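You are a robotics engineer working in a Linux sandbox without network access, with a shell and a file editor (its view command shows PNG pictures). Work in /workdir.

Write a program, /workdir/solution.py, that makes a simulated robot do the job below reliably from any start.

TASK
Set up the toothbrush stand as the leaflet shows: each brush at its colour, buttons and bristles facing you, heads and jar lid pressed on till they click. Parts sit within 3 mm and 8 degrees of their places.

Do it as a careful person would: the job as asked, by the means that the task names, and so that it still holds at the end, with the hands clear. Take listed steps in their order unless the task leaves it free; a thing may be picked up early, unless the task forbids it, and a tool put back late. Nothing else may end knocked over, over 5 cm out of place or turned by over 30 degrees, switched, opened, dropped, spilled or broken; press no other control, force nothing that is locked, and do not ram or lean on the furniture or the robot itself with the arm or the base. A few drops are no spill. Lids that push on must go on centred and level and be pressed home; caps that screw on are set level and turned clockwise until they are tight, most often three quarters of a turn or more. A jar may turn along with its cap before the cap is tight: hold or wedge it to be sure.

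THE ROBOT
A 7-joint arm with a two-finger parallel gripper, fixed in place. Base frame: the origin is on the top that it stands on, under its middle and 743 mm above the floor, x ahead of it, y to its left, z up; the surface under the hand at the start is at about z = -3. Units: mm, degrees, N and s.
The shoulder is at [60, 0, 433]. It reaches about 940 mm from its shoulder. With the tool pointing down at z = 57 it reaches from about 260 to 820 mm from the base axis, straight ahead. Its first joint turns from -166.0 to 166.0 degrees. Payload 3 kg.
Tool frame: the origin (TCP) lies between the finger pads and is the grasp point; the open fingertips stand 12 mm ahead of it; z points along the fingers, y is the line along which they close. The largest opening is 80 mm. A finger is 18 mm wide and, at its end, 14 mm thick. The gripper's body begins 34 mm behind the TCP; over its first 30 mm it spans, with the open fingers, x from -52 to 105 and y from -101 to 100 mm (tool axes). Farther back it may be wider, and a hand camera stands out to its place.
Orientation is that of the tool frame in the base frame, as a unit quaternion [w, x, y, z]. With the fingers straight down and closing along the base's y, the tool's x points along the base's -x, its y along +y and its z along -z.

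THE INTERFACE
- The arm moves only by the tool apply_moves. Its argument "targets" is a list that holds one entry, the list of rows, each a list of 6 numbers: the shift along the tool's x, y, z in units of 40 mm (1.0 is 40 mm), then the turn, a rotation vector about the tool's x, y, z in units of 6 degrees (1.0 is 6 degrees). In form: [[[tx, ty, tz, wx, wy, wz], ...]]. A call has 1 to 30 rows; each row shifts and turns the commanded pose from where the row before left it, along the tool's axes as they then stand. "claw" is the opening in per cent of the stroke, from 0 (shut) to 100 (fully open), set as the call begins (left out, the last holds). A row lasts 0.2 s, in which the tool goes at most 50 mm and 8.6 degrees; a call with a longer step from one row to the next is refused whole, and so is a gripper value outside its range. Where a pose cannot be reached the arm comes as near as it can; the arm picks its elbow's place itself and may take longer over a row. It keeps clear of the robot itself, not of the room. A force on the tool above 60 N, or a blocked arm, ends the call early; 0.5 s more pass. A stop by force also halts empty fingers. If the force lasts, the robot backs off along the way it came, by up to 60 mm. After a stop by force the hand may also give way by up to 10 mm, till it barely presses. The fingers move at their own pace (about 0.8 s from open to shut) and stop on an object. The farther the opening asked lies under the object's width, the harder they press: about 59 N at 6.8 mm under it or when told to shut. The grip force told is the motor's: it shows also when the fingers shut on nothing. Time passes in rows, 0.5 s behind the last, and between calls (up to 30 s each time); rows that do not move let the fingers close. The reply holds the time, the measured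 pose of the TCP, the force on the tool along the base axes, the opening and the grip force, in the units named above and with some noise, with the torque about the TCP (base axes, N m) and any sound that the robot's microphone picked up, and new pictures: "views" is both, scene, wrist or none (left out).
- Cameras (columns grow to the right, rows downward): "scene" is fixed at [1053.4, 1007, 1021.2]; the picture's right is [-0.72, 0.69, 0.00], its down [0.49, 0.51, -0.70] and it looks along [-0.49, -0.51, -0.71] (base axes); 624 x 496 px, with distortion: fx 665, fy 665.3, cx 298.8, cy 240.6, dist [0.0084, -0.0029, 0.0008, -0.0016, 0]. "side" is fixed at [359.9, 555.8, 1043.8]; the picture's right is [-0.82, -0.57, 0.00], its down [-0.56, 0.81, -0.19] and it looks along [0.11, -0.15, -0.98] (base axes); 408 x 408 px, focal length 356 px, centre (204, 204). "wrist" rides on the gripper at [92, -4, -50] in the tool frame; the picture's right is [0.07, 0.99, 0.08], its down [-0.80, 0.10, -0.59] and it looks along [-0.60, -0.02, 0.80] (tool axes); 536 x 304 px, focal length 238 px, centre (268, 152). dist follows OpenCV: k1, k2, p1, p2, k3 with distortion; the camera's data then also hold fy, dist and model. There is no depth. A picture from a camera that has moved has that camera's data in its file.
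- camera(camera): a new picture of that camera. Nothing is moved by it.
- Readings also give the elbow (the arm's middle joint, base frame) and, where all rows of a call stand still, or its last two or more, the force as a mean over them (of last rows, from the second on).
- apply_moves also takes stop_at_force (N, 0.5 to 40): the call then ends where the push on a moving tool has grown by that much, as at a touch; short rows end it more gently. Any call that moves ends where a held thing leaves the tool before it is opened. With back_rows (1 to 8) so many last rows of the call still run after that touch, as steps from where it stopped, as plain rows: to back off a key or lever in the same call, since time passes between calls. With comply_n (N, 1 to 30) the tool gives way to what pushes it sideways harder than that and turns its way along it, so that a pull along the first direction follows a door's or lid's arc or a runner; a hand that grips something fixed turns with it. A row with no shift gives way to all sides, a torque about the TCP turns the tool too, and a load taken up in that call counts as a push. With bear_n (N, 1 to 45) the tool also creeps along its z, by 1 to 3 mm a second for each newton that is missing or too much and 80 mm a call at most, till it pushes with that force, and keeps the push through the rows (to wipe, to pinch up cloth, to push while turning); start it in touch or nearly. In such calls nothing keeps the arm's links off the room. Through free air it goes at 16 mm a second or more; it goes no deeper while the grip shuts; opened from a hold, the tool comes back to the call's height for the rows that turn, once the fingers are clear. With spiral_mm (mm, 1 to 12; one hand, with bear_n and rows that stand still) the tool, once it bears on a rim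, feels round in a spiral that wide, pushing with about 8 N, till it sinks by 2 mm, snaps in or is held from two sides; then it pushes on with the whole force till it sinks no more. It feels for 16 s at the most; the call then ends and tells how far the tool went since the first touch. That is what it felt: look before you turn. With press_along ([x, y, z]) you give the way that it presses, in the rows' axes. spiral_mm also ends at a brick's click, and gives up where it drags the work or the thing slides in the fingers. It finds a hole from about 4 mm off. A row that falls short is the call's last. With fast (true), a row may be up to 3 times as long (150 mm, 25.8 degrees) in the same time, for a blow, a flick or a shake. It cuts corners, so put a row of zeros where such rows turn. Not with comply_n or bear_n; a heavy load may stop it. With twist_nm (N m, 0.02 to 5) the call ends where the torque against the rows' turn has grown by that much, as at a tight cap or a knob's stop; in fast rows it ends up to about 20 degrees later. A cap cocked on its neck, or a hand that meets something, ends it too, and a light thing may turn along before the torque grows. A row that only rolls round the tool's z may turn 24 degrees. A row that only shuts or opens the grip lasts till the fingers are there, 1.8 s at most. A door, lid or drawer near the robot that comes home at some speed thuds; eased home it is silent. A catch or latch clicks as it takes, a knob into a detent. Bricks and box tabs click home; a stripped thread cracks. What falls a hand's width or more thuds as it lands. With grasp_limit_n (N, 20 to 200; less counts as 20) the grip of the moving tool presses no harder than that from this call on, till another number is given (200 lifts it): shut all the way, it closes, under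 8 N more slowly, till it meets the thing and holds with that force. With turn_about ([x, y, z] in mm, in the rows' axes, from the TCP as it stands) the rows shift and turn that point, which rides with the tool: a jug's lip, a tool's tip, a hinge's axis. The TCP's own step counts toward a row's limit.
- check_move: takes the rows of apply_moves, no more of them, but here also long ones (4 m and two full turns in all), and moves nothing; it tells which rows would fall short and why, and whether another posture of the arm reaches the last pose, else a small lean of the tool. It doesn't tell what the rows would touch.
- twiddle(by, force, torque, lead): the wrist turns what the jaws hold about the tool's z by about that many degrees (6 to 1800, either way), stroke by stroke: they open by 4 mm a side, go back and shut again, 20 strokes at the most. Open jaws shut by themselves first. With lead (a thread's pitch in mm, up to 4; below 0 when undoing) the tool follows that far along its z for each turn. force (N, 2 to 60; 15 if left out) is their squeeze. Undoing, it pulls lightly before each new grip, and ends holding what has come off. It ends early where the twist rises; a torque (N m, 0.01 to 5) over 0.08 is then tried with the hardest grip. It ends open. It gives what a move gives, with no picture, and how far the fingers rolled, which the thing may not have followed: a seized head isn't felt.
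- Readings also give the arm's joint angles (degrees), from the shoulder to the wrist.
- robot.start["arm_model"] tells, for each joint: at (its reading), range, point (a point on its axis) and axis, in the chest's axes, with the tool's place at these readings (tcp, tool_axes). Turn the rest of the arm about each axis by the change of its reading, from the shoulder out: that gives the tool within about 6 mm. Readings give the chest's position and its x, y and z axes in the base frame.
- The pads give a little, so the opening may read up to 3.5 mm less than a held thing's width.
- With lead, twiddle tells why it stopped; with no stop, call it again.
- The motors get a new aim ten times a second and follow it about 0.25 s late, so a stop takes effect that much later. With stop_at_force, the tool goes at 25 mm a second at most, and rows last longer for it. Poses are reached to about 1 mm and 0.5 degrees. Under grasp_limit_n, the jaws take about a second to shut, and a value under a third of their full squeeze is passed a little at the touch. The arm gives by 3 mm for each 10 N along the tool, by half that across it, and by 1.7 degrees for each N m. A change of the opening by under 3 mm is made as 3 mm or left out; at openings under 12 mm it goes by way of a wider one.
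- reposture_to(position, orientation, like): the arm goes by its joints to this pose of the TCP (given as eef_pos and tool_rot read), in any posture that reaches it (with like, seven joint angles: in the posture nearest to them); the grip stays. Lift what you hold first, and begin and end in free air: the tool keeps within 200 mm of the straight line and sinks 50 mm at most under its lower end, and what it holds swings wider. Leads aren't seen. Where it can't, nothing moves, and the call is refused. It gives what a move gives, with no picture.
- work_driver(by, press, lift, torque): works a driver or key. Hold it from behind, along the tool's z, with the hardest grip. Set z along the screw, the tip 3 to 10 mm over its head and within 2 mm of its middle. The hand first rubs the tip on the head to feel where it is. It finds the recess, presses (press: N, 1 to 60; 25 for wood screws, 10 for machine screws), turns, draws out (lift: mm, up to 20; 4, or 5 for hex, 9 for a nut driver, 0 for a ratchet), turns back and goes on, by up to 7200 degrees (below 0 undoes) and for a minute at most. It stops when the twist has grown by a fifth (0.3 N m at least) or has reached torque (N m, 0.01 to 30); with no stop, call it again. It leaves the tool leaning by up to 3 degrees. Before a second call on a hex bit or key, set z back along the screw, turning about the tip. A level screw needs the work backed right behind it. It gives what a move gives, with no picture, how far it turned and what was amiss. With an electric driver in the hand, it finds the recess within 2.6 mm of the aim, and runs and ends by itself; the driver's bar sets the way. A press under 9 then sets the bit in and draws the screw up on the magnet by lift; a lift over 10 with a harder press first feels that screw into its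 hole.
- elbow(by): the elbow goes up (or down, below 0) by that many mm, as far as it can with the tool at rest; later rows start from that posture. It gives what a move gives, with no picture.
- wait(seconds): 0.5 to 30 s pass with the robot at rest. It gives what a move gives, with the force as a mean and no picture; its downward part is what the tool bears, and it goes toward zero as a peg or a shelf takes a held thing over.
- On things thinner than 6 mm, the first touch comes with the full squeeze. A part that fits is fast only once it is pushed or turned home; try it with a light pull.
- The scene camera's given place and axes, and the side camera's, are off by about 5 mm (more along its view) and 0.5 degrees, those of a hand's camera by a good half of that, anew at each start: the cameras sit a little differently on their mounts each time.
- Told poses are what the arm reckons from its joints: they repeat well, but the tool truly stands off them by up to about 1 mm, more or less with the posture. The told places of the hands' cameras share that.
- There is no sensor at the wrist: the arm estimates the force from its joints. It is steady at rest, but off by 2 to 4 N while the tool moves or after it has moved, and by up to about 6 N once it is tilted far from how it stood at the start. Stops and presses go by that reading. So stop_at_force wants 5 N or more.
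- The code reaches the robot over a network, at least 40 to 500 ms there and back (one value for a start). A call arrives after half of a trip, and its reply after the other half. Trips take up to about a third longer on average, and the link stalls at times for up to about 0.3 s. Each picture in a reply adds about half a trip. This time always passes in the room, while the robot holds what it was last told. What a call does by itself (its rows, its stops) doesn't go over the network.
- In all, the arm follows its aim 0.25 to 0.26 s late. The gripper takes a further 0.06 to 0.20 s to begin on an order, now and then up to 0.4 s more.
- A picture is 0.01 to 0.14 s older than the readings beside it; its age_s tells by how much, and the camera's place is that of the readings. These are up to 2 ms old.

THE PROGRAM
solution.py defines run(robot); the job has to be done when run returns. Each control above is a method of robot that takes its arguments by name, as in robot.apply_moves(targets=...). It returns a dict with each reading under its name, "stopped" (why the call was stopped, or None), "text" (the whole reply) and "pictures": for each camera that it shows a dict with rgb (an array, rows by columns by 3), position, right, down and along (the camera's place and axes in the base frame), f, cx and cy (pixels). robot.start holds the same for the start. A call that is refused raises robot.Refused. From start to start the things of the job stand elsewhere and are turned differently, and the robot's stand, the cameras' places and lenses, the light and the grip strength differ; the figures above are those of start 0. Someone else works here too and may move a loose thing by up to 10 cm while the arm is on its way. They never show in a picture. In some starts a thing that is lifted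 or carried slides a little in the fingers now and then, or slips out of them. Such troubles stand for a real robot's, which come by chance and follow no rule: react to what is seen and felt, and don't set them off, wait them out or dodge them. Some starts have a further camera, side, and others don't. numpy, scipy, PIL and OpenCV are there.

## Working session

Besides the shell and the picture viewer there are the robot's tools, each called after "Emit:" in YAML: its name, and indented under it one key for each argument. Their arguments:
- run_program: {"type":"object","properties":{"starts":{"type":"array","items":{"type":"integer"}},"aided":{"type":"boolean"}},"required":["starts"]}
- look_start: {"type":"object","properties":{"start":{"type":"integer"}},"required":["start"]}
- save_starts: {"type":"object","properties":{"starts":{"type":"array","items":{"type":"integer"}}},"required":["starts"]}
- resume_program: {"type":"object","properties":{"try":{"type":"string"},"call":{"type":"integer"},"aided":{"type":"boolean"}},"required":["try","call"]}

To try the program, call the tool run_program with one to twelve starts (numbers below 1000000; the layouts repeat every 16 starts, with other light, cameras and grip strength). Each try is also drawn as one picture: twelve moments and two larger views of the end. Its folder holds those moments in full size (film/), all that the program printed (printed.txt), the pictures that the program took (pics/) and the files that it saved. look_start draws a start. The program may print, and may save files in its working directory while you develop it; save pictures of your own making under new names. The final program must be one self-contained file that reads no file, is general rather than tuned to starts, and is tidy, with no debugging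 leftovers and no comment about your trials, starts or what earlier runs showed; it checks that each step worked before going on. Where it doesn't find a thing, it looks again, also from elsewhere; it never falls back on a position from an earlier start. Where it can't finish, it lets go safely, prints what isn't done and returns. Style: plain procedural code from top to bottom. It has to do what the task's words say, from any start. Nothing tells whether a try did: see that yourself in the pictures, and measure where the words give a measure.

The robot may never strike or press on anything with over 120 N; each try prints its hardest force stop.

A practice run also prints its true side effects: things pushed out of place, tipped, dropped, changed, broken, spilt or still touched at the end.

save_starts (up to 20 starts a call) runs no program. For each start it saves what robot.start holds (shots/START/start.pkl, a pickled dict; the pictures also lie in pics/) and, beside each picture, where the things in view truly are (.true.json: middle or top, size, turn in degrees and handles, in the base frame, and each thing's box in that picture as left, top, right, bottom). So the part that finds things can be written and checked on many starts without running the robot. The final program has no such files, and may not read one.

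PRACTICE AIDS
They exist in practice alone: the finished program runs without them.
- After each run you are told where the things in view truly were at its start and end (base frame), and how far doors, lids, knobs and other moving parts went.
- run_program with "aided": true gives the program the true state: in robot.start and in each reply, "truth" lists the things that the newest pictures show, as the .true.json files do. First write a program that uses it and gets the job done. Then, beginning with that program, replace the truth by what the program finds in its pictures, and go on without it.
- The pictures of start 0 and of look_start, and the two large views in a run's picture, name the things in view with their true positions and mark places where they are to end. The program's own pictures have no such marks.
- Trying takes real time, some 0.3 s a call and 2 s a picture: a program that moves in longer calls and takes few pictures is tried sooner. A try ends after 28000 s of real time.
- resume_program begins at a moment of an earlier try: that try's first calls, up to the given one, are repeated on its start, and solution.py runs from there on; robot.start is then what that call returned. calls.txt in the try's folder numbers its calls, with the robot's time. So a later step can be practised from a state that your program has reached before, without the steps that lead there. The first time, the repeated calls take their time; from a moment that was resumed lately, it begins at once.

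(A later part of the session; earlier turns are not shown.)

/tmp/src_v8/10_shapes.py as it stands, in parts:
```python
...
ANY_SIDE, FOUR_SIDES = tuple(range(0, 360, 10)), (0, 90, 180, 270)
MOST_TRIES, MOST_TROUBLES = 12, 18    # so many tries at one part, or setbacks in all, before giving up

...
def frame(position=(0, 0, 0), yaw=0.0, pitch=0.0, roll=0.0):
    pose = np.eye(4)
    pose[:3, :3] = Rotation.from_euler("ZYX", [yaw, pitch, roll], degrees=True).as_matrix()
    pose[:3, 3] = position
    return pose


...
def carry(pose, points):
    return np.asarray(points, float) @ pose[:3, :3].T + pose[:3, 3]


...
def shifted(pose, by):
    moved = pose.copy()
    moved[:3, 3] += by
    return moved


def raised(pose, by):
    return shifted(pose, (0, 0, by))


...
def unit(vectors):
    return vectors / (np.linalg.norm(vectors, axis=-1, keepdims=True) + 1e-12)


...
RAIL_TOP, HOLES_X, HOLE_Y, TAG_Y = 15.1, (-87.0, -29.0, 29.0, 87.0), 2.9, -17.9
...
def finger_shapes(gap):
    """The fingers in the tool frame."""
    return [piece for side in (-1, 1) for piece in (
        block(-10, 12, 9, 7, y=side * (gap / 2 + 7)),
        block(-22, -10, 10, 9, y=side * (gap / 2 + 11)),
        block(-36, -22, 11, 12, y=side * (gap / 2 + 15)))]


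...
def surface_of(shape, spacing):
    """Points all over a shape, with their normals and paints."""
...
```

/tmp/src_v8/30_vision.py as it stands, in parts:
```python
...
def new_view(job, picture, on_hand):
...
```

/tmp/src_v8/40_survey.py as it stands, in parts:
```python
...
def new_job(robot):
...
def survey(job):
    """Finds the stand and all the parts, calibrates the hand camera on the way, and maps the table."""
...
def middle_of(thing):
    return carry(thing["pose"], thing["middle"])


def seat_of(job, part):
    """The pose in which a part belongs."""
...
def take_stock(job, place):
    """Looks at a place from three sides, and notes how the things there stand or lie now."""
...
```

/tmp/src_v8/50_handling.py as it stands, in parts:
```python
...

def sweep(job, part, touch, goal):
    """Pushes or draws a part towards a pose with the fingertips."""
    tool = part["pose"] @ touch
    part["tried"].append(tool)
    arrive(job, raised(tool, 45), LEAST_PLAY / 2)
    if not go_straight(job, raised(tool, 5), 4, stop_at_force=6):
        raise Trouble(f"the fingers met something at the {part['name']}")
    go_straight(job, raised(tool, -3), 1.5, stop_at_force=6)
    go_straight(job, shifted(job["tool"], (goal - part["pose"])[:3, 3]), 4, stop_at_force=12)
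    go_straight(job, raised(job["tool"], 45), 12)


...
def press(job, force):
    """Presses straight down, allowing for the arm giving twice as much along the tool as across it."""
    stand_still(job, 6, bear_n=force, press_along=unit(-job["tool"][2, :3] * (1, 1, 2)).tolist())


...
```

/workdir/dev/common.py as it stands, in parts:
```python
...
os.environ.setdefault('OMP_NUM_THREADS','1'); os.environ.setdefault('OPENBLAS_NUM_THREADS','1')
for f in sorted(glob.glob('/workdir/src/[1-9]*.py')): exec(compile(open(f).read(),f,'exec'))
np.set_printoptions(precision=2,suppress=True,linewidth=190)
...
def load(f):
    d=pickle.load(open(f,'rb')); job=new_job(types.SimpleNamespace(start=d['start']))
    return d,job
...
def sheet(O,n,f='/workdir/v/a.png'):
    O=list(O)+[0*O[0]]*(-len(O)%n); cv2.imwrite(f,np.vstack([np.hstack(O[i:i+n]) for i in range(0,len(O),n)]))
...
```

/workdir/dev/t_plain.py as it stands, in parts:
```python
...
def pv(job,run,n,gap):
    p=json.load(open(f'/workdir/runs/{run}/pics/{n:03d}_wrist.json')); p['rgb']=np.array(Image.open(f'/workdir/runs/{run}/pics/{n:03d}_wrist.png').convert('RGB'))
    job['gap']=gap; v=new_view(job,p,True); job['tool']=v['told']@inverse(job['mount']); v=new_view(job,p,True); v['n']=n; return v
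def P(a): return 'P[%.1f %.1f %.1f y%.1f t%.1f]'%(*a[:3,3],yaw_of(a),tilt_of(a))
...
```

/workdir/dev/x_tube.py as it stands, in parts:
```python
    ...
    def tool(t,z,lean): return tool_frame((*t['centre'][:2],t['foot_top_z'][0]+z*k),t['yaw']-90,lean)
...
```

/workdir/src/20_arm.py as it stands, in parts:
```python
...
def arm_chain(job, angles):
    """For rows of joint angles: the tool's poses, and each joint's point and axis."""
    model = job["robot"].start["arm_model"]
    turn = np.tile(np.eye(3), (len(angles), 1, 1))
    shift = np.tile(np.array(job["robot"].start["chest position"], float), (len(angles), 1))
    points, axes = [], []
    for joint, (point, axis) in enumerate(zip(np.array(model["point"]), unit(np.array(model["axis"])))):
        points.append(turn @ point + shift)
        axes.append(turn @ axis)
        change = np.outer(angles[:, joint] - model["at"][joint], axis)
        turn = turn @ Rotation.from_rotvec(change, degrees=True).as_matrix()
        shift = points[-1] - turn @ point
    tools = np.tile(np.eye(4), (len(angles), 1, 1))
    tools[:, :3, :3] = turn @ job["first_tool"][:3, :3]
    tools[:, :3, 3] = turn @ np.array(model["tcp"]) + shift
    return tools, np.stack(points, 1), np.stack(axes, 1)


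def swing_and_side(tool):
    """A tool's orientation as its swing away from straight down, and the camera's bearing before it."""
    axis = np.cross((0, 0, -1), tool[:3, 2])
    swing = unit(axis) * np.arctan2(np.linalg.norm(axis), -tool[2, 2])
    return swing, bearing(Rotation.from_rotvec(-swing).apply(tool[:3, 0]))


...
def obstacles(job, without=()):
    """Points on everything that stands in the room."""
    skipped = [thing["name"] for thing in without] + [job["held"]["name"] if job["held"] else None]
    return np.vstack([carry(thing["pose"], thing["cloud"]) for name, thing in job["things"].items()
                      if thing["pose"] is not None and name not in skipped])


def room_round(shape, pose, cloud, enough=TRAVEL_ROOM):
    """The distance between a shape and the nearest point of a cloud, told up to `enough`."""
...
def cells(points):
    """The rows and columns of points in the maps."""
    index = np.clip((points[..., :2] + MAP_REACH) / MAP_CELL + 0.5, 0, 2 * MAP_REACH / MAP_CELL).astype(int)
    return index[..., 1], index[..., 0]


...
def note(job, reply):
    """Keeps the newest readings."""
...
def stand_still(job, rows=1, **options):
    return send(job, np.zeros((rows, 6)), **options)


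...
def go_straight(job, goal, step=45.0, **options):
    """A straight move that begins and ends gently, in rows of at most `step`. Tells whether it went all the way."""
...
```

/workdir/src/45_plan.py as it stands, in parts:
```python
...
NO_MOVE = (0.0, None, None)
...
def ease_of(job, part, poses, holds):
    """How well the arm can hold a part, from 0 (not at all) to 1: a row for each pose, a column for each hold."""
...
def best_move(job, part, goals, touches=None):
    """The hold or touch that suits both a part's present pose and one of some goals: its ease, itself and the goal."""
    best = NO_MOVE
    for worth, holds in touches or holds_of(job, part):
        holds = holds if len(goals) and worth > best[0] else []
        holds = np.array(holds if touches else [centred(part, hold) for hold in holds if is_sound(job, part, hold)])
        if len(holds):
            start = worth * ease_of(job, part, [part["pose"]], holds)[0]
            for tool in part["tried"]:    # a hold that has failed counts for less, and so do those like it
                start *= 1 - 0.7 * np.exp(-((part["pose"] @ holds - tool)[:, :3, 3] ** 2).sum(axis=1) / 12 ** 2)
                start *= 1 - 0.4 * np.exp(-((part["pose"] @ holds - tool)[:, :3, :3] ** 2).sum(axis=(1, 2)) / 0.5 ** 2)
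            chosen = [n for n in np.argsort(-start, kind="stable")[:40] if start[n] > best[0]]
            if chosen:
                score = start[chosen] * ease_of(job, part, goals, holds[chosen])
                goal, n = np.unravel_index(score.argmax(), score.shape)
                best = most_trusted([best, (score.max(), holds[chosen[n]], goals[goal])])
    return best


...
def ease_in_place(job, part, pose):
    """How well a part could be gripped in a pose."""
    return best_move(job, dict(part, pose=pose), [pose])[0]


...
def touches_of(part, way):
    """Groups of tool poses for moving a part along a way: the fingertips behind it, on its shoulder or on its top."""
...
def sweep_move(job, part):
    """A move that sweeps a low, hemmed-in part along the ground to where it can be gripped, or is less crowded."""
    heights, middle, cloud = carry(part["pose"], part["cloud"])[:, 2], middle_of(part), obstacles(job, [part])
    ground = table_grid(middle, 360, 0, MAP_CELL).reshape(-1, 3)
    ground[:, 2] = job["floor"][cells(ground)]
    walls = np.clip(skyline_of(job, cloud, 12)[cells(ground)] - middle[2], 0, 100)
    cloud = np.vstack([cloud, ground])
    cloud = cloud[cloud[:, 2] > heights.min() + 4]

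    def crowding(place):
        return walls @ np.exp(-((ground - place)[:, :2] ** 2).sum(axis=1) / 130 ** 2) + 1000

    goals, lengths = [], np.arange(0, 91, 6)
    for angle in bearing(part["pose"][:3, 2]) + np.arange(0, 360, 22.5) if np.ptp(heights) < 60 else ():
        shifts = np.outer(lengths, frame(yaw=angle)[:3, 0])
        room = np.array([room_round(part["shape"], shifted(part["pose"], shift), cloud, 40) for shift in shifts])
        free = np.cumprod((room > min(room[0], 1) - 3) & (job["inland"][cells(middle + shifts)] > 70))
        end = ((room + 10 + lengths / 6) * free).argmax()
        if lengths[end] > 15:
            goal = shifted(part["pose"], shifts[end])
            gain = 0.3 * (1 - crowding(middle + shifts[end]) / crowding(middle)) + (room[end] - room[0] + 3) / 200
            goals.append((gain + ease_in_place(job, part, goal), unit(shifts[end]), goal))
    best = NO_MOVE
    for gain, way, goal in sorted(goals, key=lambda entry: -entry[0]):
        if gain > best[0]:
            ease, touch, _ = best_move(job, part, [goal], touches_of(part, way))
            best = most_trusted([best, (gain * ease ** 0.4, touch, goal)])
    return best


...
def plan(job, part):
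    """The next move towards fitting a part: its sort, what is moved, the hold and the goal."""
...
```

View /workdir/runs/036_start119/film.png

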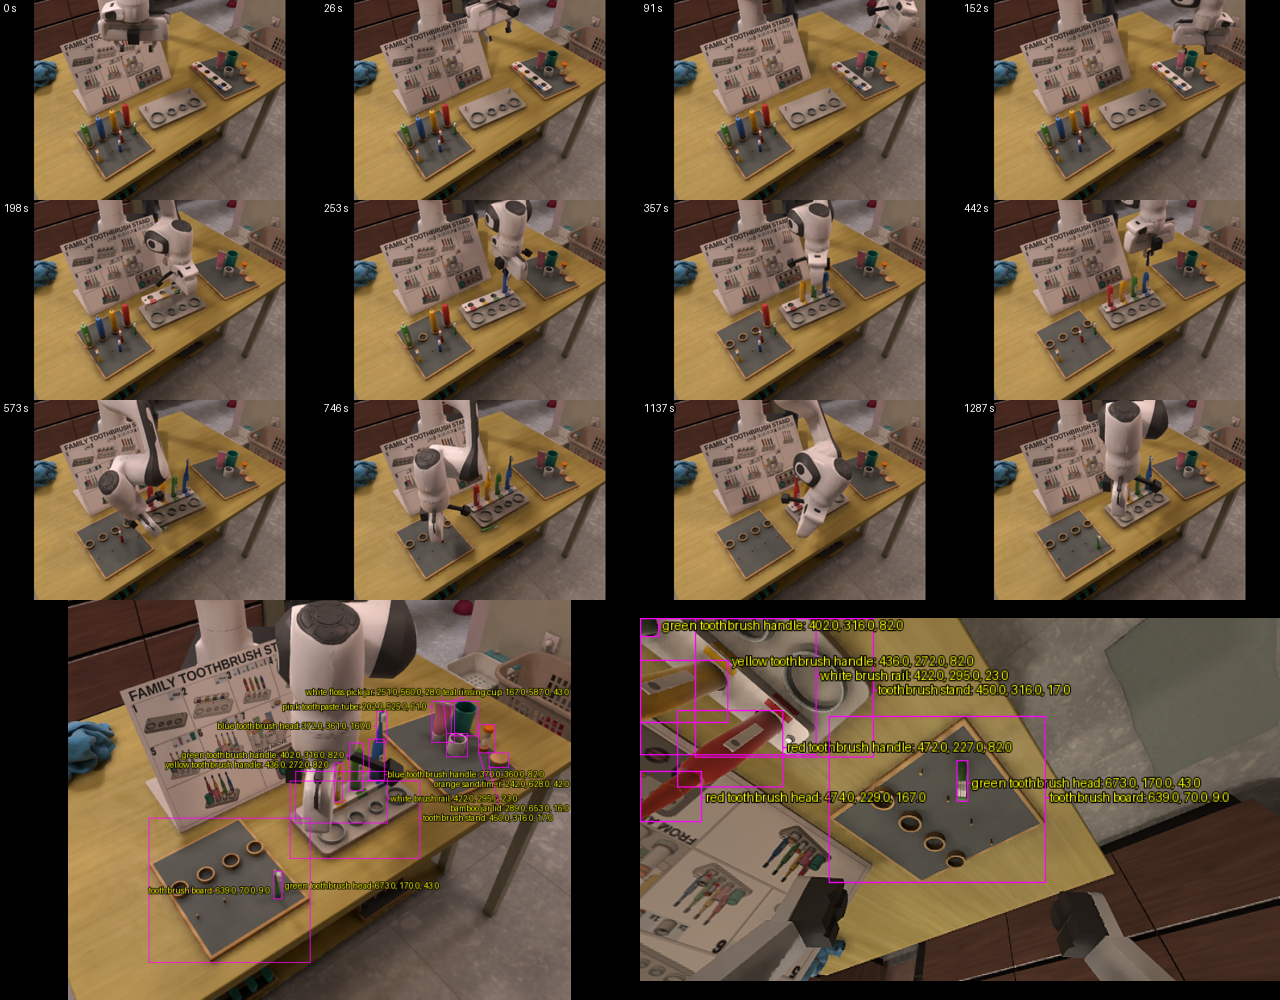

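```bash
cd /workdir && ls runs/036_start119 runs/036_start119/pics | head -300 | tr '\n' ' ' | sed 's/_wrist.json//g; s/_wrist.png//g' | cut -c1-1500; cat dev/t_plain.py; awk '{printf "%s:%s ", $1,$2}' runs/036_start119/calls.txt | cut -c1500-5000
```

```text
runs/036_start119: calls.txt film film.png pics printed.txt solution.py  runs/036_start119/pics: 000_scene.json 000_scene.png 000_side.json 000_side.png 000 000 002 002 005 005 007 007 010 010 013 013 014_scene.json 014_scene.png 017 017 019 019 022 022 026 026 029 029 032 032 034 034 037 037 040 040 043 043 055 055 057 057 060 060 063 063 065 065 074 074 083 083 086 086 088 088 096 096 108 108 110 110 113 113 122 122 132 132 135 135 137 137 140 140 147 147 157 157 160 160 162 162 170 170 178 178 182 182 184 184 192 192 200 200 202 202 205 205 212 212 221 221 223 223 225 225 237 237 239 239 241 241 244 244 252 252 255 255 257 257 260 260 268 268 270 270 272 272 274 274 282 282 285 285 287 287 290 290 293 293 300 300 310 310 313 313 321 321 323 323 325 325 327 327 335 335 337 337 339 339 341 341 349 349 352 352 354 354 356 356 364 364 367 367 369 369 371 371 379 379 381 381 383 383 385 385 394 394 397 397 399 399 401 401 409 409 412 412 414 414 416 416 418 418 425 425 437 437 439 439 441 441 
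exec(open('/workdir/dev/common.py').read())
import json
from PIL import Image
def pv(job,run,n,gap):
    p=json.load(open(f'/workdir/runs/{run}/pics/{n:03d}_wrist.json')); p['rgb']=np.array(Image.open(f'/workdir/runs/{run}/pics/{n:03d}_wrist.png').convert('RGB'))
    job['gap']=gap; v=new_view(job,p,True); job['tool']=v['told']@inverse(job['mount']); v=new_view(job,p,True); v['n']=n; return v
def P(a): return 'P[%.1f %.1f %.1f y%.1f t%.1f]'%(*a[:3,3],yaw_of(a),tilt_of(a))
if __name__=='__main__':
    R=rec('033_start102'); v,job,T=at(R,49); part=job['things']['yellow head']
    a=pv(job,'032_start102',178,80); confirm(job,part,[a]); print(P(part['pose']))
    b=pv(job,'032_start102',182,33); confirm(job,part,[b]); confirm(job,part,[a,b]); print(P(part['pose']), P(job['tool']))
    O=[overlay(job,part,part['pose'],a,380),overlay(job,part,part['pose'],b,380)]
    v51,j51,_=at(R,51)
    c=pv(job,'032_start102',190,j51['gap']); print('tool',P(job['tool']),P(j51['tool']),j51['gap'])
    job['held']=part; job['grip']=j51['grip']; part['pose']=job['tool']@job['grip']; part['taken_from']=j51['held']['taken_from']
    print(P(part['pose'])); O.append(overlay(job,part,part['pose'],c,380))
    print(measure_grip(job,c),P(part['pose'])); O.append(overlay(job,part,part['pose'],c,380))
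    h=job['things']['yellow handle']; print(P(h['pose'])); measure_base(job,h,c); print(P(h['pose'])); O.append(overlay(job,h,h['pose'],c,380))
    measure_grip(j51,v51); O.append(overlay(j51,j51['held'],j51['held']['pose'],v51,380))
    h=j51['things']['yellow handle']; measure_base(j51,h,v51); print(P(h['pose']));O.append(overlay(j51,h,h['pose'],v51,380))
    sheet(O,4)
 165:452.4 166:454.4 167:456.2 168:457.9 169:458.9 170:464.4 171:465.3 172:469.1 173:470.1 174:471.4 175:474.1 176:475.9 177:476.8 178:478.6 179:483.0 180:483.9 181:485.7 182:486.9 183:490.3 184:492.2 185:494.2 186:495.7 187:497.0 188:497.9 189:501.4 190:502.4 191:506.2 192:507.2 193:508.4 194:511.2 195:513.2 196:514.1 197:515.8 198:518.1 199:519.4 200:521.5 201:522.9 202:525.5 203:526.5 204:530.6 205:531.5 206:536.0 207:536.9 208:543.3 209:545.3 210:546.2 211:573.0 212:575.9 213:578.0 214:581.7 215:583.4 216:589.9 217:590.9 218:592.2 219:596.3 220:597.2 221:601.6 222:602.5 223:612.2 224:613.3 225:646.9 226:649.8 227:651.9 228:655.0 229:656.8 230:661.0 231:662.0 232:666.1 233:667.0 234:671.5 235:672.5 236:676.3 237:677.3 238:707.2 239:710.3 240:712.5 241:715.6 242:717.4 243:723.0 244:724.1 245:725.8 246:729.8 247:730.8 248:735.1 249:736.1 250:739.5 251:742.5 252:743.4 253:745.7 254:746.6 255:747.9 256:750.6 257:752.4 258:753.3 259:755.0 260:758.6 261:759.6 262:761.3 263:763.8 264:765.0 265:766.1 266:769.3 267:771.2 268:773.2 269:774.9 270:776.7 271:777.6 272:778.8 273:781.3 274:782.3 275:816.9 276:820.0 277:822.1 278:825.2 279:826.9 280:831.4 281:832.3 282:836.5 283:837.4 284:841.9 285:842.9 286:846.1 287:847.1 288:880.5 289:883.6 290:885.6 291:888.3 292:890.1 293:896.1 294:897.0 295:901.2 296:902.1 297:906.5 298:907.4 299:910.9 300:911.8 301:947.9 302:951.1 303:953.4 304:955.9 305:957.6 306:961.7 307:962.7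 308:964.1 309:968.1 310:969.2 311:973.6 312:974.5 313:977.8 314:978.7 315:1011.9 316:1014.9 317:1017.1 318:1019.7 319:1021.5 320:1027.0 321:1027.9 322:1029.3 323:1033.3 324:1034.3 325:1038.7 326:1039.6 327:1047.5 328:1048.4 329:1065.4 330:1068.5 331:1070.7 332:1075.0 333:1076.8 334:1081.2 335:1082.2 336:1086.3 337:1087.2 338:1091.6 339:1092.5 340:1099.0 341:1100.0 342:1136.8 343:1137.7 344:1140.8 345:1143.0 346:1145.1 347:1146.9 348:1150.4 349:1151.4 350:1152.9 351:1156.9 352:1157.8 353:1162.2 354:1163.1 355:1169.8 356:1170.7 357:1186.1 358:1189.0 359:1191.2 360:1193.3 361:1195.1 362:1202.0 363:1202.9 364:1204.3 365:1208.3 366:1209.3 367:1213.7 368:1214.6 369:1221.3 370:1222.5 371:1233.3 372:1234.2 373:1235.5 374:1237.7 375:1239.2 376:1240.2 377:1241.9 378:1247.8 379:1249.0 380:1250.6 381:1253.1 382:1254.2 383:1255.4 384:1258.5 385:1260.0 386:1261.8 387:1263.2 388:1270.0 389:1272.0 390:1272.9 391:1277.2 392:1278.2 393:1282.6 394:1283.5 395:1286.2 396:1287.4 
```

```bash
cd /workdir && cat > /tmp/t119.py <<'E'
exec(open('/workdir/dev/common.py').read())
import json
from PIL import Image
O=[]
for n in [241,244,257,260,272,274,313,325,327,339,341,354,356,369,371,383,385,399,401,414,416,418,425,441]:
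    p=json.load(open(f'/workdir/runs/036_start119/pics/{n:03d}_wrist.json')); im=cv2.imread(f'/workdir/runs/036_start119/pics/{n:03d}_wrist.png')
    Rm=np.array([p['right'],p['down'],p['along']]); pos=np.array(p['position'])
    s=0.9; xs=np.arange(240)*s+470; ys=np.arange(240)[::-1]*s+150
    g=np.stack(np.meshgrid(xs,ys,[6]),-1)[:,:,0]; c=(g-pos)@Rm.T; uv=(c[...,:2]/c[...,2:]*p['f']+(p['cx'],p['cy'])).astype(np.float32)
    m=cv2.remap(im,uv[...,0],uv[...,1],cv2.INTER_CUBIC); m=(255*(m/255.)**.7).astype(np.uint8); cv2.putText(m,str(n),(3,15),0,.5,(255,255,255)); O.append(m)
sheet(O,6)
E
python /tmp/t119.py
```

```text
(no output)
```

View /workdir/v/a.png

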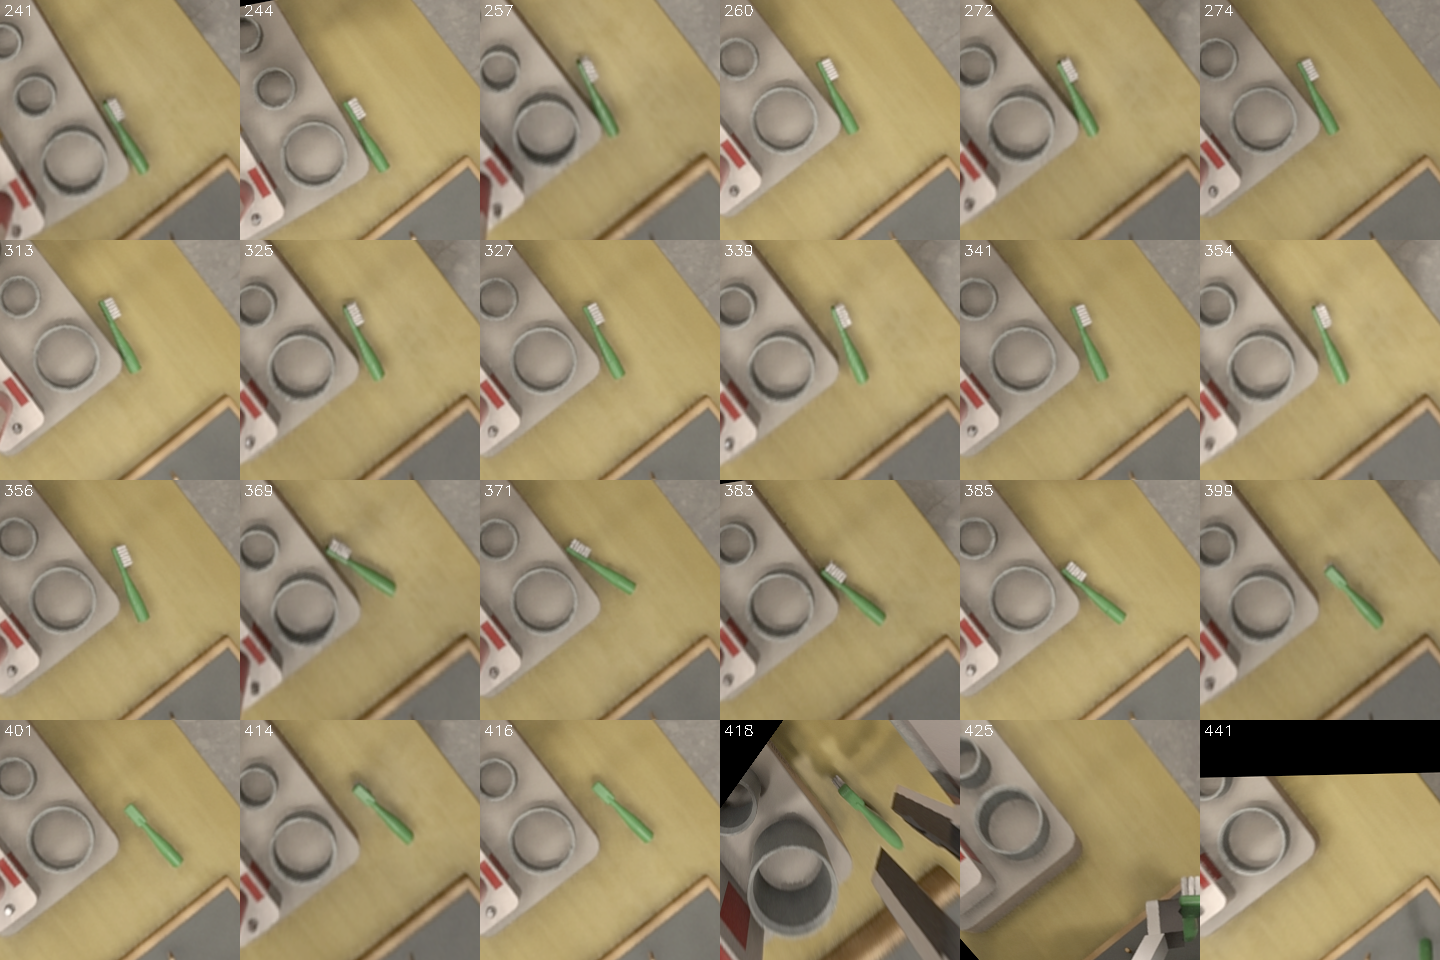

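```bash
cd /workdir && ls -la dev | awk '{printf "%s(%s) ", $9,$5}'; echo; grep -l "resume" dev/*.py | grep -v "dev/resume.py" | head; cat dev/mkresume.py 2>/dev/null | cut -c1-260; grep -n "def snap" -A12 src/*.py | cut -c1-170
```

```text
() .(4096) ..(4096) ba.py(2496) base0.py(2085) btn.pkl(43469) common.py(3893) drops.py(982) ed.py(430) ex1.py(634) ex2.py(1289) ex3.py(1678) ex4.py(1595) found_17.pkl(2901221) found_19.pkl(2898821) found_2.pkl(2902109) found_20.pkl(2903549) found_21.pkl(2901293) found_22.pkl(2899877) found_23.pkl(2897260) found_28.pkl(2900405) found_29.pkl(2897740) found_8.pkl(2900717) geo.py(5850) hook.py(5848) lint.py(1261) meas.py(2498) meas2.py(1796) mk_held.py(591) mkresume.py(1078) peek.py(257) rect.py(1747) rect2.py(695) resume.py(273008) shapefit.py(5633) slides.py(977) surv_17.pkl(10257228) surv_19.pkl(10250787) surv_2.pkl(10096902) surv_20.pkl(10245875) surv_21.pkl(10246696) surv_22.pkl(10255268) surv_23.pkl(10254067) surv_28.pkl(10256861) surv_29.pkl(10243420) surv_8.pkl(10096901) t_a.py(820) t_b.py(741) t_board.py(652) t_btn.py(690) t_btn2.py(421) t_button.py(1110) t_cal.py(735) t_col.py(1743) t_cup.py(667) t_fallen.py(1462) t_find.py(1191) t_fing.py(878) t_grain.py(1501) t_held.py(1189) t_held2.py(1079) t_held3.py(437) t_key.py(386) t_leaf.py(987) t_map.py(2193) t_mc.py(1896) t_mc2.py(3216) t_order.py(959) t_pin.py(646) t_plain.py(1668) t_plan.py(2453) t_rel.py(1162) t_slide.py(1102) t_stand.py(739) t_tube.py(615) t_tube2.py(974) t_why.py(1457) views0.pkl(11738419) x1.py(688) x2.py(1005) x_tube.py(1071) 
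dev/mkresume.py
# usage: mkresume.py run call  -> dev/resume.py restoring the make_move state at that call
exec(open('/workdir/dev/common.py').read())
import zlib,base64
R=rec(sys.argv[1]); st=[s for s in R['states'] if s[0]=='plan' and s[2]<=int(sys.argv[2])][-1]; job=job_at(R,st[3]); fix_leaflet(R,job)
if not any('collar' in n for n in job['things']):
    j0=job_at(R,R['states'][0][3]); j0['floor']=job['floor']; map_table(j0,[dict(x[0]) for x in R['views'][:14] if x[0]['on_hand']]); job['spots']=j0['spots']
    for c in BRUSH_COLOURS: job['things'][c+' collar']=new_thing(c+' collar',resized(COLLAR,job['size']),j0['things'][c+' handle']['pose'])
print('resume at call',st[2]); del job['robot']
for p in job['parts']: p['tries']=min(p['tries'],1)
S={k:R['start'][k] for k in ('arm_model','chest position')}
open('/workdir/dev/resume.py','w').write('''
import zlib as _z,base64 as _b
def survey(job):
    j,S=_pk.loads(_z.decompress(_b.b64decode(%r))); job.update(j); job['robot'].start.update(S); note(job,job['robot'].start)
'''%base64.b64encode(zlib.compress(pickle.dumps((job,S)))))
src/30_vision.py:14:def snap(job, camera="wrist"):
src/30_vision.py-15-    """A picture with the arm at rest."""
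src/30_vision.py-16-    reply = stand_still(job, views=camera)
src/30_vision.py-17-    return new_view(job, reply["pictures"][camera], camera == "wrist")
src/30_vision.py-18-
src/30_vision.py-19-
src/30_vision.py-20-def project(view, points):
src/30_vision.py-21-    local = (points - view["pose"][:3, 3]) @ view["pose"][:3, :3]
src/30_vision.py-22-    return local[..., :2] / np.maximum(local[..., 2:], 1e-3) * view["focal"] + view["centre"]
src/30_vision.py-23-
src/30_vision.py-24-
src/30_vision.py-25-def rays_of(view, pixels):
src/30_vision.py-26-    """Directions of pixels in the camera's own frame."""
```

```bash
cd /workdir && sed -n 1,14p src/30_vision.py && ls shots | tr '\n' ' ' && cat runs/036_start119/pics/014_scene.json | head -c 600
```

```text
# ---------------------------------------------------------------- pictures

def new_view(job, picture, on_hand):
    told = np.eye(4)
    told[:3] = np.column_stack([picture[key] for key in ("right", "down", "along", "position")])
    return {"rgb": np.ascontiguousarray(picture["rgb"], np.uint8), "told": told, "on_hand": on_hand,
            "pose": told @ job["camera_error"] if on_hand else told, "tool": job["tool"], "gap": job["gap"],
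            "focal": np.array([picture["f"], picture.get("fy", picture["f"])]),
            "centre": np.array([picture["cx"], picture["cy"]]) - 0.5}


def snap(job, camera="wrist"):
0 1 11 12 13 14 15 2 3 4 5 6 7 8 9 {"position": [1184.8, 256.0, 772.5], "right": [-0.0213, 0.9998, 0.0], "down": [0.7009, 0.0149, -0.7131], "along": [-0.7129, -0.0152, -0.7011], "f": 621.5, "cx": 308.2, "cy": 245.4, "fy": 621.1, "dist": [-0.0301, 0.0159, 0.0014, 0.0019, 0], "model": "radial", "age_s": 0.049}
```

Emit:
save_starts:
  starts: [119]

```text
shots/119: start.pkl, pics/000_scene.true.json, pics/000_wrist.true.json, pics/000_side.true.json
```

```bash
cd /workdir && cat > dev/t_119.py <<'E'
__name__='x'
exec(open('/workdir/dev/t_plain.py').read())
run='036_start119'
start=pickle.load(open('/workdir/shots/119/start.pkl','rb'))
job=new_job(types.SimpleNamespace(start=start))
nums=sorted(int(os.path.basename(f)[:3]) for f in glob.glob(f'/workdir/runs/{run}/pics/*_wrist.png'))[1:]
def look_at(job,*a): return pv(job,run,nums.pop(0),80)
def snap(job,camera='wrist'):
    p=json.load(open(f'/workdir/runs/{run}/pics/014_scene.json')); p['rgb']=np.array(Image.open(f'/workdir/runs/{run}/pics/014_scene.png').convert('RGB')); return new_view(job,p,False)
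survey(job); print(nums[:3],job['size'],P(job['things']['stand']['pose']))
job['holes']=dict(zip(('red','yellow','green','blue'),HOLES_X)); job['least_trust']=0.3
for p in job['parts']:
    if p['kind'] in('rail','handle') or p['name'] in('blue head','yellow head'): p['pose']=seat_of(job,p); p['placed']=True
h=job['things']['green head']; h['pose']=None; h['last_place']=np.array([580,240,20.])
nums[:]=[237,239,241]; take_stock(job,h['last_place'])
for p in job['parts']: print(p['name'],p['placed'],P(p['pose']))
print(P(job['things']['stand']['pose']))
pickle.dump(job,open('/tmp/job119.pkl','wb'))
E
python dev/t_119.py
cat > /tmp/t119b.py <<'E'
__name__='x'
exec(open('/workdir/dev/t_plain.py').read())
job=pickle.load(open('/tmp/job119.pkl','rb')); h=job['things']['green head']; run='036_start119'
def look_at(job,*a): return pv(job,run,nums.pop(0),80)
for nums in [[],[252,255,257],[321,323,325],[349,352,354],[364,367,369]]:
    if nums: take_stock(job,middle_of(h))
    if nums==[] and job['things']['stand']['pose'][1,3]>305: r=job['things']['red head']; r['pose']=seat_of(job,r); r['placed']=True
    t=time.time(); sort,m,hold,goal=plan(job,h); tool=h['pose']@hold; sw,sd=swing_and_side(tool); sh=(goal-h['pose'])[:3,3]
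    cl=obstacles(job,[h]); tips=carry(tool,surface_of(finger_shapes(4),3)[0])
    print(sort,'stand',P(job['things']['stand']['pose']),'head',P(h['pose']),'inland',job['inland'][cells(middle_of(h))],'\n  tool',tool[:3,3],'side %.0f lean %.0f'%(sd,np.degrees(np.linalg.norm(sw))),'shift',sh,'tip z',tips[:,2].min()-job['table'],'%.0fs'%(time.time()-t))
    print('  room along',[round(room_round(finger_shapes(4),shifted(tool,sh*s),cl),1) for s in np.linspace(0,1,10)])
E
python /tmp/t119b.py | sed 's/np.float64//g'
```

```text
[40, 43, 55] 0.9594230223577701 P[465.8 292.8 -1.0 y120.6 t0.0]
rail True P[436.5 275.6 14.6 y120.5 t0.0]
red handle True P[476.5 202.3 14.6 y120.5 t0.0]
yellow handle True P[448.2 250.2 14.6 y120.5 t0.0]
green handle True P[420.0 298.1 14.6 y120.5 t0.0]
blue handle True P[391.7 346.1 14.6 y120.5 t0.0]
red head False P[645.1 104.1 8.2 y98.2 t0.3]
yellow head True P[448.2 250.2 130.4 y120.5 t0.0]
green head False P[598.4 214.2 5.6 y11.6 t91.4]
blue head True P[391.7 346.1 130.4 y120.5 t0.0]
cup False P[167.3 586.2 8.3 y-0.3 t0.0]
tube False P[202.1 524.6 8.2 y66.7 t0.0]
timer False P[242.8 627.4 8.1 y10.1 t0.0]
jar False P[250.9 558.8 8.4 y-0.0 t0.0]
lid False P[289.9 651.6 8.6 y-0.0 t0.0]
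P[466.0 293.0 -1.0 y120.5 t0.0]
sweep stand P[466.0 293.0 -1.0 y120.5 t0.0] head P[598.4 214.2 5.6 y11.6 t91.4] inland 110.27598 
  tool [589.89 224.69  26.49] side -165 lean 25 shift [31.26 17.85  0.  ] tip z 12.796923616243621 27s
  room along [(1.5), (3.1), (4.8), (6.7), (9.9), (13.4), (17.0), (20.8), (24.6), (25.0)]
sweep stand P[450.0 315.3 -1.0 y127.4 t0.0] head P[588.5 248.4 5.1 y1.0 t91.1] inland 94.33798 
  tool [568.4  298.08  23.94] side -132 lean 45 shift [ 35.94 -31.82   0.  ] tip z 10.080311199678652 38s
  room along [(4.5), (5.1), (6.0), (6.5), (7.4), (8.0), (8.8), (9.5), (10.3), (11.6)]
sweep stand P[450.1 315.3 -1.0 y127.5 t0.0] head P[594.1 244.6 5.2 y-3.4 t91.1] inland 90.37518 
  tool [590.03 255.83  26.19] side 161 lean 45 shift [ 34.09 -11.57   0.  ] tip z 12.32830755221772 31s
  room along [(5.2), (8.1), (10.9), (13.7), (16.9), (20.3), (23.9), (25.0), (25.0), (25.0)]
sweep stand P[450.2 315.2 -1.0 y127.5 t0.0] head P[598.1 241.3 4.6 y-20.4 t91.3] inland 89.59998 
  tool [577.76 289.26  23.17] side -142 lean 25 shift [ 27.76 -11.37   0.  ] tip z 9.479714274076423 29s
  room along [(5.3), (6.9), (8.6), (10.2), (11.9), (13.6), (15.2), (16.9), (18.6), (20.3)]
sweep stand P[450.1 315.2 -1.0 y127.4 t0.0] head P[606.0 268.3 5.2 y-118.1 t90.4] inland 86.325584 
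  tool [554.37 329.73  21.29] side -145 lean 25 shift [ 38.02 -53.95   0.  ] tip z 7.6017046293800465 11s
  room along [(10.8), (10.6), (10.3), (10.0), (9.8), (9.5), (9.2), (9.0), (9.0), (9.1)]
```

```bash
cd /workdir && cat dev/peek.py && cp dev/peek.py solution.py
```

```text
def run(robot):
    print(robot.start["text"][:600])
    r=robot.apply_moves(targets=[[[0]*6]],views="both")
    for t in r.get("truth") or []:
        if "yellow" in t["name"]: print({k:t[k] for k in ("name","centre","yaw","tilt","foot_top_z") if k in t})
```

Emit:
resume_program:
  try: "036_start119"
  call: 213

```text
start 119: the program ran to its end; ended at 579 s after 1 calls; force stops 0; side effects: the hand isn't clear of brushes head red; picture: runs/038_start119/film.png
truly, at the start (base frame, mm): toothbrush stand middle [466.0, 294.0, 17.0], turned 121.0 degrees; white brush rail middle [267.0, 476.0, 16.0], turned 35.0 degrees; red toothbrush handle middle [568.0, 117.0, 75.0], turned -47.0 degrees; red toothbrush head middle [648.0, 105.0, 43.0], turned 94.0 degrees; yellow toothbrush handle middle [601.0, 74.0, 75.0], turned -69.0 degrees; yellow toothbrush head middle [734.0, 40.0, 43.0], turned 120.0 degrees; green toothbrush handle middle [668.0, -10.0, 75.0], turned 116.0 degrees; green toothbrush head middle [610.0, 151.0, 43.0], turned 123.0 degrees; blue toothbrush handle middle [635.0, 32.0, 75.0], turned -101.0 degrees; blue toothbrush head middle [689.0, 105.0, 43.0], turned 124.0 degrees; teal rinsing cup middle [167.0, 587.0, 43.0], turned -117.0 degrees; pink toothpaste tube middle [202.0, 525.0, 61.0], turned -113.0 degrees; orange sand timer middle [242.0, 628.0, 42.0], turned -166.0 degrees; white floss pick jar middle [251.0, 560.0, 28.0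], turned -74.0 degrees; bamboo jar lid middle [289.0, 653.0, 16.0], turned -175.0 degrees; brush stand leaflet middle [319.0, 66.0, 132.0], turned 127.0 degrees
truly, at the end (base frame, mm): toothbrush stand middle [466.0, 294.0, 17.0], turned 121.0 degrees; white brush rail middle [436.0, 277.0, 23.0], turned 121.0 degrees; red toothbrush handle middle [477.0, 203.0, 82.0], turned 121.0 degrees; red toothbrush head middle [648.0, 105.0, 43.0], turned 94.0 degrees; yellow toothbrush handle middle [447.0, 252.0, 82.0], turned 121.0 degrees; yellow toothbrush head middle [449.0, 253.0, 167.0], turned 121.0 degrees; green toothbrush handle middle [418.0, 299.0, 82.0], turned 118.0 degrees; green toothbrush head middle [583.0, 247.0, 4.0], turned -144.0 degrees; blue toothbrush handle middle [392.0, 347.0, 82.0], turned 118.0 degrees; blue toothbrush head middle [394.0, 348.0, 167.0], turned 121.0 degrees; teal rinsing cup middle [167.0, 587.0, 43.0], turned -117.0 degrees; pink toothpaste tube middle [202.0, 525.0, 61.0], turned -113.0 degrees; orange sand timer middle [242.0, 628.0, 42.0], turned -166.0 degrees; white floss pick jar middle [251.0, 560.0, 28.0], turned -74.0 degrees; bamboo jar lid middle [289.0, 653.0, 16.0], turned -175.0 degrees; toothbrush board middle [639.0, 70.0, 9.0], turned 128.0 degrees
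clock: 578.0
eef_pos: [594.7, 195.7, 18.7]
tool_rot: [-0.192, 0.429, 0.877, 0.098]
ft_force: [0.5, 0.7, 1.6]
torque: [-0.2, 0.2, 0.13]
finger_gap: 3.7
grip_force: 0.1
joint angles: [14.9, 52.9, 1.3, 104.2, 37.0, 38.5, 35.6]
elbow: [351.1, 78.9, 558.1]
joints allow a turn about the tool's z of: [90.0, -300.0]
chest position: [-0.2, 0.0, 433.0]
chest axes: [[1.0, 0.0, 0.0], [0.0, 1.0, 0.0], [0.0, 0.0, 1.0]]
```

Emit:
resume_program:
  try: "036_start119"
  call: 214

```text
start 119: the program ran to its end; ended at 583 s after 1 calls; force stops 0; side effects: the hand isn't clear of brushes base; picture: runs/039_start119/film.png
truly, at the start (base frame, mm): toothbrush stand middle [466.0, 294.0, 17.0], turned 121.0 degrees; white brush rail middle [267.0, 476.0, 16.0], turned 35.0 degrees; red toothbrush handle middle [568.0, 117.0, 75.0], turned -47.0 degrees; red toothbrush head middle [648.0, 105.0, 43.0], turned 94.0 degrees; yellow toothbrush handle middle [601.0, 74.0, 75.0], turned -69.0 degrees; yellow toothbrush head middle [734.0, 40.0, 43.0], turned 120.0 degrees; green toothbrush handle middle [668.0, -10.0, 75.0], turned 116.0 degrees; green toothbrush head middle [610.0, 151.0, 43.0], turned 123.0 degrees; blue toothbrush handle middle [635.0, 32.0, 75.0], turned -101.0 degrees; blue toothbrush head middle [689.0, 105.0, 43.0], turned 124.0 degrees; teal rinsing cup middle [167.0, 587.0, 43.0], turned -117.0 degrees; pink toothpaste tube middle [202.0, 525.0, 61.0], turned -113.0 degrees; orange sand timer middle [242.0, 628.0, 42.0], turned -166.0 degrees; white floss pick jar middle [251.0, 560.0, 28.0], turned -74.0 degrees; bamboo jar lid middle [289.0, 653.0, 16.0], turned -175.0 degrees; brush stand leaflet middle [319.0, 66.0,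 132.0], turned 127.0 degrees
truly, at the end (base frame, mm): toothbrush stand middle [450.0, 316.0, 17.0], turned 128.0 degrees; white brush rail middle [422.0, 295.0, 23.0], turned 128.0 degrees; red toothbrush handle middle [472.0, 227.0, 82.0], turned 128.0 degrees; red toothbrush head middle [648.0, 105.0, 43.0], turned 94.0 degrees; yellow toothbrush handle middle [436.0, 272.0, 82.0], turned 128.0 degrees; yellow toothbrush head middle [438.0, 273.0, 167.0], turned 128.0 degrees; green toothbrush handle middle [402.0, 316.0, 82.0], turned 125.0 degrees; green toothbrush head middle [575.0, 282.0, 4.0], turned -147.0 degrees; blue toothbrush handle middle [370.0, 360.0, 82.0], turned 125.0 degrees; blue toothbrush head middle [372.0, 361.0, 167.0], turned 127.0 degrees; teal rinsing cup middle [167.0, 587.0, 43.0], turned -117.0 degrees; pink toothpaste tube middle [202.0, 525.0, 61.0], turned -113.0 degrees; orange sand timer middle [242.0, 628.0, 42.0], turned -166.0 degrees; white floss pick jar middle [251.0, 560.0, 28.0], turned -74.0 degrees; bamboo jar lid middle [289.0, 653.0, 16.0], turned -175.0 degrees; toothbrush board middle [639.0, 70.0, 9.0], turned 128.0 degrees
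clock: 581.7
eef_pos: [589.8, 239.2, 21.2]
tool_rot: [-0.189, 0.43, 0.878, 0.096]
ft_force: [1.3, 0.6, 1.5]
torque: [-0.01, 0.22, 0.32]
finger_gap: 3.7
grip_force: 0.1
joint angles: [18.2, 53.3, 2.4, 103.1, 37.2, 37.3, 39.4]
elbow: [346.1, 97.9, 556.1]
joints allow a turn about the tool's z of: [90.0, -300.0]
chest position: [-0.2, 0.0, 433.0]
chest axes: [[1.0, 0.0, 0.0], [0.0, 1.0, 0.0], [0.0, 0.0, 1.0]]
stopped in row 15: the force on the tool changed by as much as was asked; the commanded pose now lies on the row's line, as far along as the tool got
```

```bash
cd /workdir && cat > /tmp/t119c.py <<'E'
__name__='x'
exec(open('/workdir/dev/t_plain.py').read())
job=pickle.load(open('/tmp/job119.pkl','rb')); h=job['things']['green head']
tool=frame((594.7,195.7,18.7)); tool[:3,:3]=Rotation.from_quat([0.429,0.877,0.098,-0.192]).as_matrix()
way=unit(np.array([-4.9,43.5,0])); cl=obstacles(job,[h])
print([(s,float(round(room_round(finger_shapes(4),shifted(tool,way*s),cl),1))) for s in range(0,91,9)])
E
python /tmp/t119c.py
python - <<'E'
def sub(p,a,b):
    p='/workdir/src/'+p; s=open(p).read(); assert s.count(a)==1,(p,a); open(p,'w').write(s.replace(a,b))
sub('45_plan.py','''    """The hold or touch that suits both a part's present pose and one of some goals: its ease, itself and the goal."""
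''','''    """The hold that suits a part's present pose and one of some goals, or the touch that suits them all.

    Gives its ease, itself and the goal; with a touch, the first goal.
    """
''')
sub('45_plan.py','''                score = start[chosen] * ease_of(job, part, goals, holds[chosen])
''','''                score = start[chosen] * ease_of(job, part, goals, holds[chosen])
                score = score.min(axis=0, keepdims=True) if touches else score
''')
sub('45_plan.py','''            goals.append((gain + ease_in_place(job, part, goal), unit(shifts[end]), goal))
    best = NO_MOVE
    for gain, way, goal in sorted(goals, key=lambda entry: -entry[0]):
        if gain > best[0]:
            ease, touch, _ = best_move(job, part, [goal], touches_of(part, way))
''','''            goals.append((gain + ease_in_place(job, part, goal), shifts[end:0:-2]))
    best = NO_MOVE
    for gain, shifts in sorted(goals, key=lambda entry: -entry[0]):
        if gain > best[0]:
            passed = [shifted(part["pose"], shift) for shift in shifts]
            ease, touch, goal = best_move(job, part, passed, touches_of(part, unit(shifts[0])))
''')
sub('50_handling.py','''    go_straight(job, raised(tool, -3), 1.5, stop_at_force=6)
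    go_straight(job, shifted(job["tool"], (goal - part["pose"])[:3, 3]), 4, stop_at_force=12)
''','''    on_top = not go_straight(job, raised(tool, -3), 1.5, stop_at_force=6)
    end = shifted(job["tool"], (goal - part["pose"])[:3, 3])
    go_straight(job, end, 3, stop_at_force=8, **(downward(job, 4) if on_top else {}))
''')
sub('50_handling.py','''def sweep(job, part, touch, goal):
    """Pushes or draws a part towards a pose with the fingertips."""
''','''def downward(job, force):
    """A move's options for pressing straight down, as the arm gives twice as much along the tool as across it."""
    return {"bear_n": force, "press_along": unit(-job["tool"][2, :3] * (1, 1, 2)).tolist()}


def sweep(job, part, touch, goal):
    """Pushes a part towards a pose with the fingertips, or draws it there if they come down on top of it."""
''')
sub('50_handling.py','''    """Presses straight down, allowing for the arm giving twice as much along the tool as across it."""
    stand_still(job, 6, bear_n=force, press_along=unit(-job["tool"][2, :3] * (1, 1, 2)).tolist())
''','''    stand_still(job, 6, **downward(job, force))
''')
sub('10_shapes.py','MOST_TRIES, MOST_TROUBLES = 12, 18 ','MOST_TRIES, MOST_TROUBLES = 24, 24 ')
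E
cat > dev/mk119.py <<'E'
__name__='x'
exec(open('/workdir/dev/t_plain.py').read())
import zlib,base64
job=pickle.load(open('/tmp/job119.pkl','rb')); h=job['things']['green head']; run='036_start119'
def look_at(job,*a): return pv(job,run,nums.pop(0),80)
if sys.argv[1]=='222': nums=[252,255,257]; take_stock(job,middle_of(h))
S={k:job['robot'].start[k] for k in ('arm_model','chest position')}; del job['robot']
open('/workdir/dev/resume.py','w').write('''
import zlib as _z,base64 as _b
LEAFLET_STEPS=LEAFLET_STEPS[:3]
def survey(job):
    j,S=_pk.loads(_z.decompress(_b.b64decode(%r))); job.update(j); job['robot'].start.update(S); note(job,job['robot'].start)
'''%base64.b64encode(zlib.compress(pickle.dumps((job,S)))))
E
python dev/mk119.py 222 && ./mk.sh dev/resume.py dev/hook.py
```

```text
[(0, 7.8), (9, 0.1), (18, -4.7), (27, -6.5), (36, -6.9), (45, -3.6), (54, -0.7), (63, 2.7), (72, 6.5), (81, 10.1), (90, 13.8)]
2192 solution.py
```

Emit:
resume_program:
  try: "036_start119"
  call: 222
  aided: true

```text
start 119: the program ran to its end; ended at 1372 s after 251 calls; force stops 0; side effects: none; picture: runs/040_start119/film.png
truly, at the start (base frame, mm): toothbrush stand middle [466.0, 294.0, 17.0], turned 121.0 degrees; white brush rail middle [267.0, 476.0, 16.0], turned 35.0 degrees; red toothbrush handle middle [568.0, 117.0, 75.0], turned -47.0 degrees; red toothbrush head middle [648.0, 105.0, 43.0], turned 94.0 degrees; yellow toothbrush handle middle [601.0, 74.0, 75.0], turned -69.0 degrees; yellow toothbrush head middle [734.0, 40.0, 43.0], turned 120.0 degrees; green toothbrush handle middle [668.0, -10.0, 75.0], turned 116.0 degrees; green toothbrush head middle [610.0, 151.0, 43.0], turned 123.0 degrees; blue toothbrush handle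 middle [635.0, 32.0, 75.0], turned -101.0 degrees; blue toothbrush head middle [689.0, 105.0, 43.0], turned 124.0 degrees; teal rinsing cup middle [167.0, 587.0, 43.0], turned -117.0 degrees; pink toothpaste tube middle [202.0, 525.0, 61.0], turned -113.0 degrees; orange sand timer middle [242.0, 628.0, 42.0], turned -166.0 degrees; white floss pick jar middle [251.0, 560.0, 28.0], turned -74.0 degrees; bamboo jar lid middle [289.0, 653.0, 16.0], turned -175.0 degrees; brush stand leaflet middle [319.0, 66.0, 132.0], turned 127.0 degrees
truly, at the end (base frame, mm): toothbrush stand middle [450.0, 316.0, 17.0], turned 128.0 degrees; white brush rail middle [422.0, 295.0, 23.0], turned 128.0 degrees; red toothbrush handle middle [471.0, 227.0, 82.0], turned 128.0 degrees; red toothbrush head middle [473.0, 228.0, 167.0], turned 127.0 degrees; yellow toothbrush handle middle [436.0, 272.0, 82.0], turned 128.0 degrees; yellow toothbrush head middle [438.0, 273.0, 167.0], turned 128.0 degrees; green toothbrush handle middle [403.0, 316.0, 82.0], turned 125.0 degrees; green toothbrush head middle [405.0, 317.0, 167.0], turned 126.0 degrees; blue toothbrush handle middle [370.0, 360.0, 82.0], turned 125.0 degrees; blue toothbrush head middle [372.0, 361.0, 167.0], turned 127.0 degrees; teal rinsing cup middle [167.0, 587.0, 43.0], turned -117.0 degrees; pink toothpaste tube middle [202.0, 525.0, 61.0], turned -113.0 degrees; orange sand timer middle [242.0, 628.0, 42.0], turned -166.0 degrees; white floss pick jar middle [251.0, 560.0, 28.0], turned -74.0 degrees; bamboo jar lid middle [289.0, 653.0, 16.0], turned -175.0 degrees; rinsing things board middle [244.0, 541.0, 4.0], turned 120.0 degrees
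Setback: the red head slipped out of the fingers
Setback: the fingers met something at the green head
Not fitted: cup, tube, timer, jar, lid
WORST xy,z,yaw,tilt [483.8  33.3  61.    0. ] cup [483.8   5.6   0.    0. ] tube [354.    5.6  61.    0. ] timer [344.4   5.6   0.    0. ] jar [229.7   5.6   0.    0. ] lid [100.5  33.3   0.    0. ]
calls 251 pics 64 cpu 194
```

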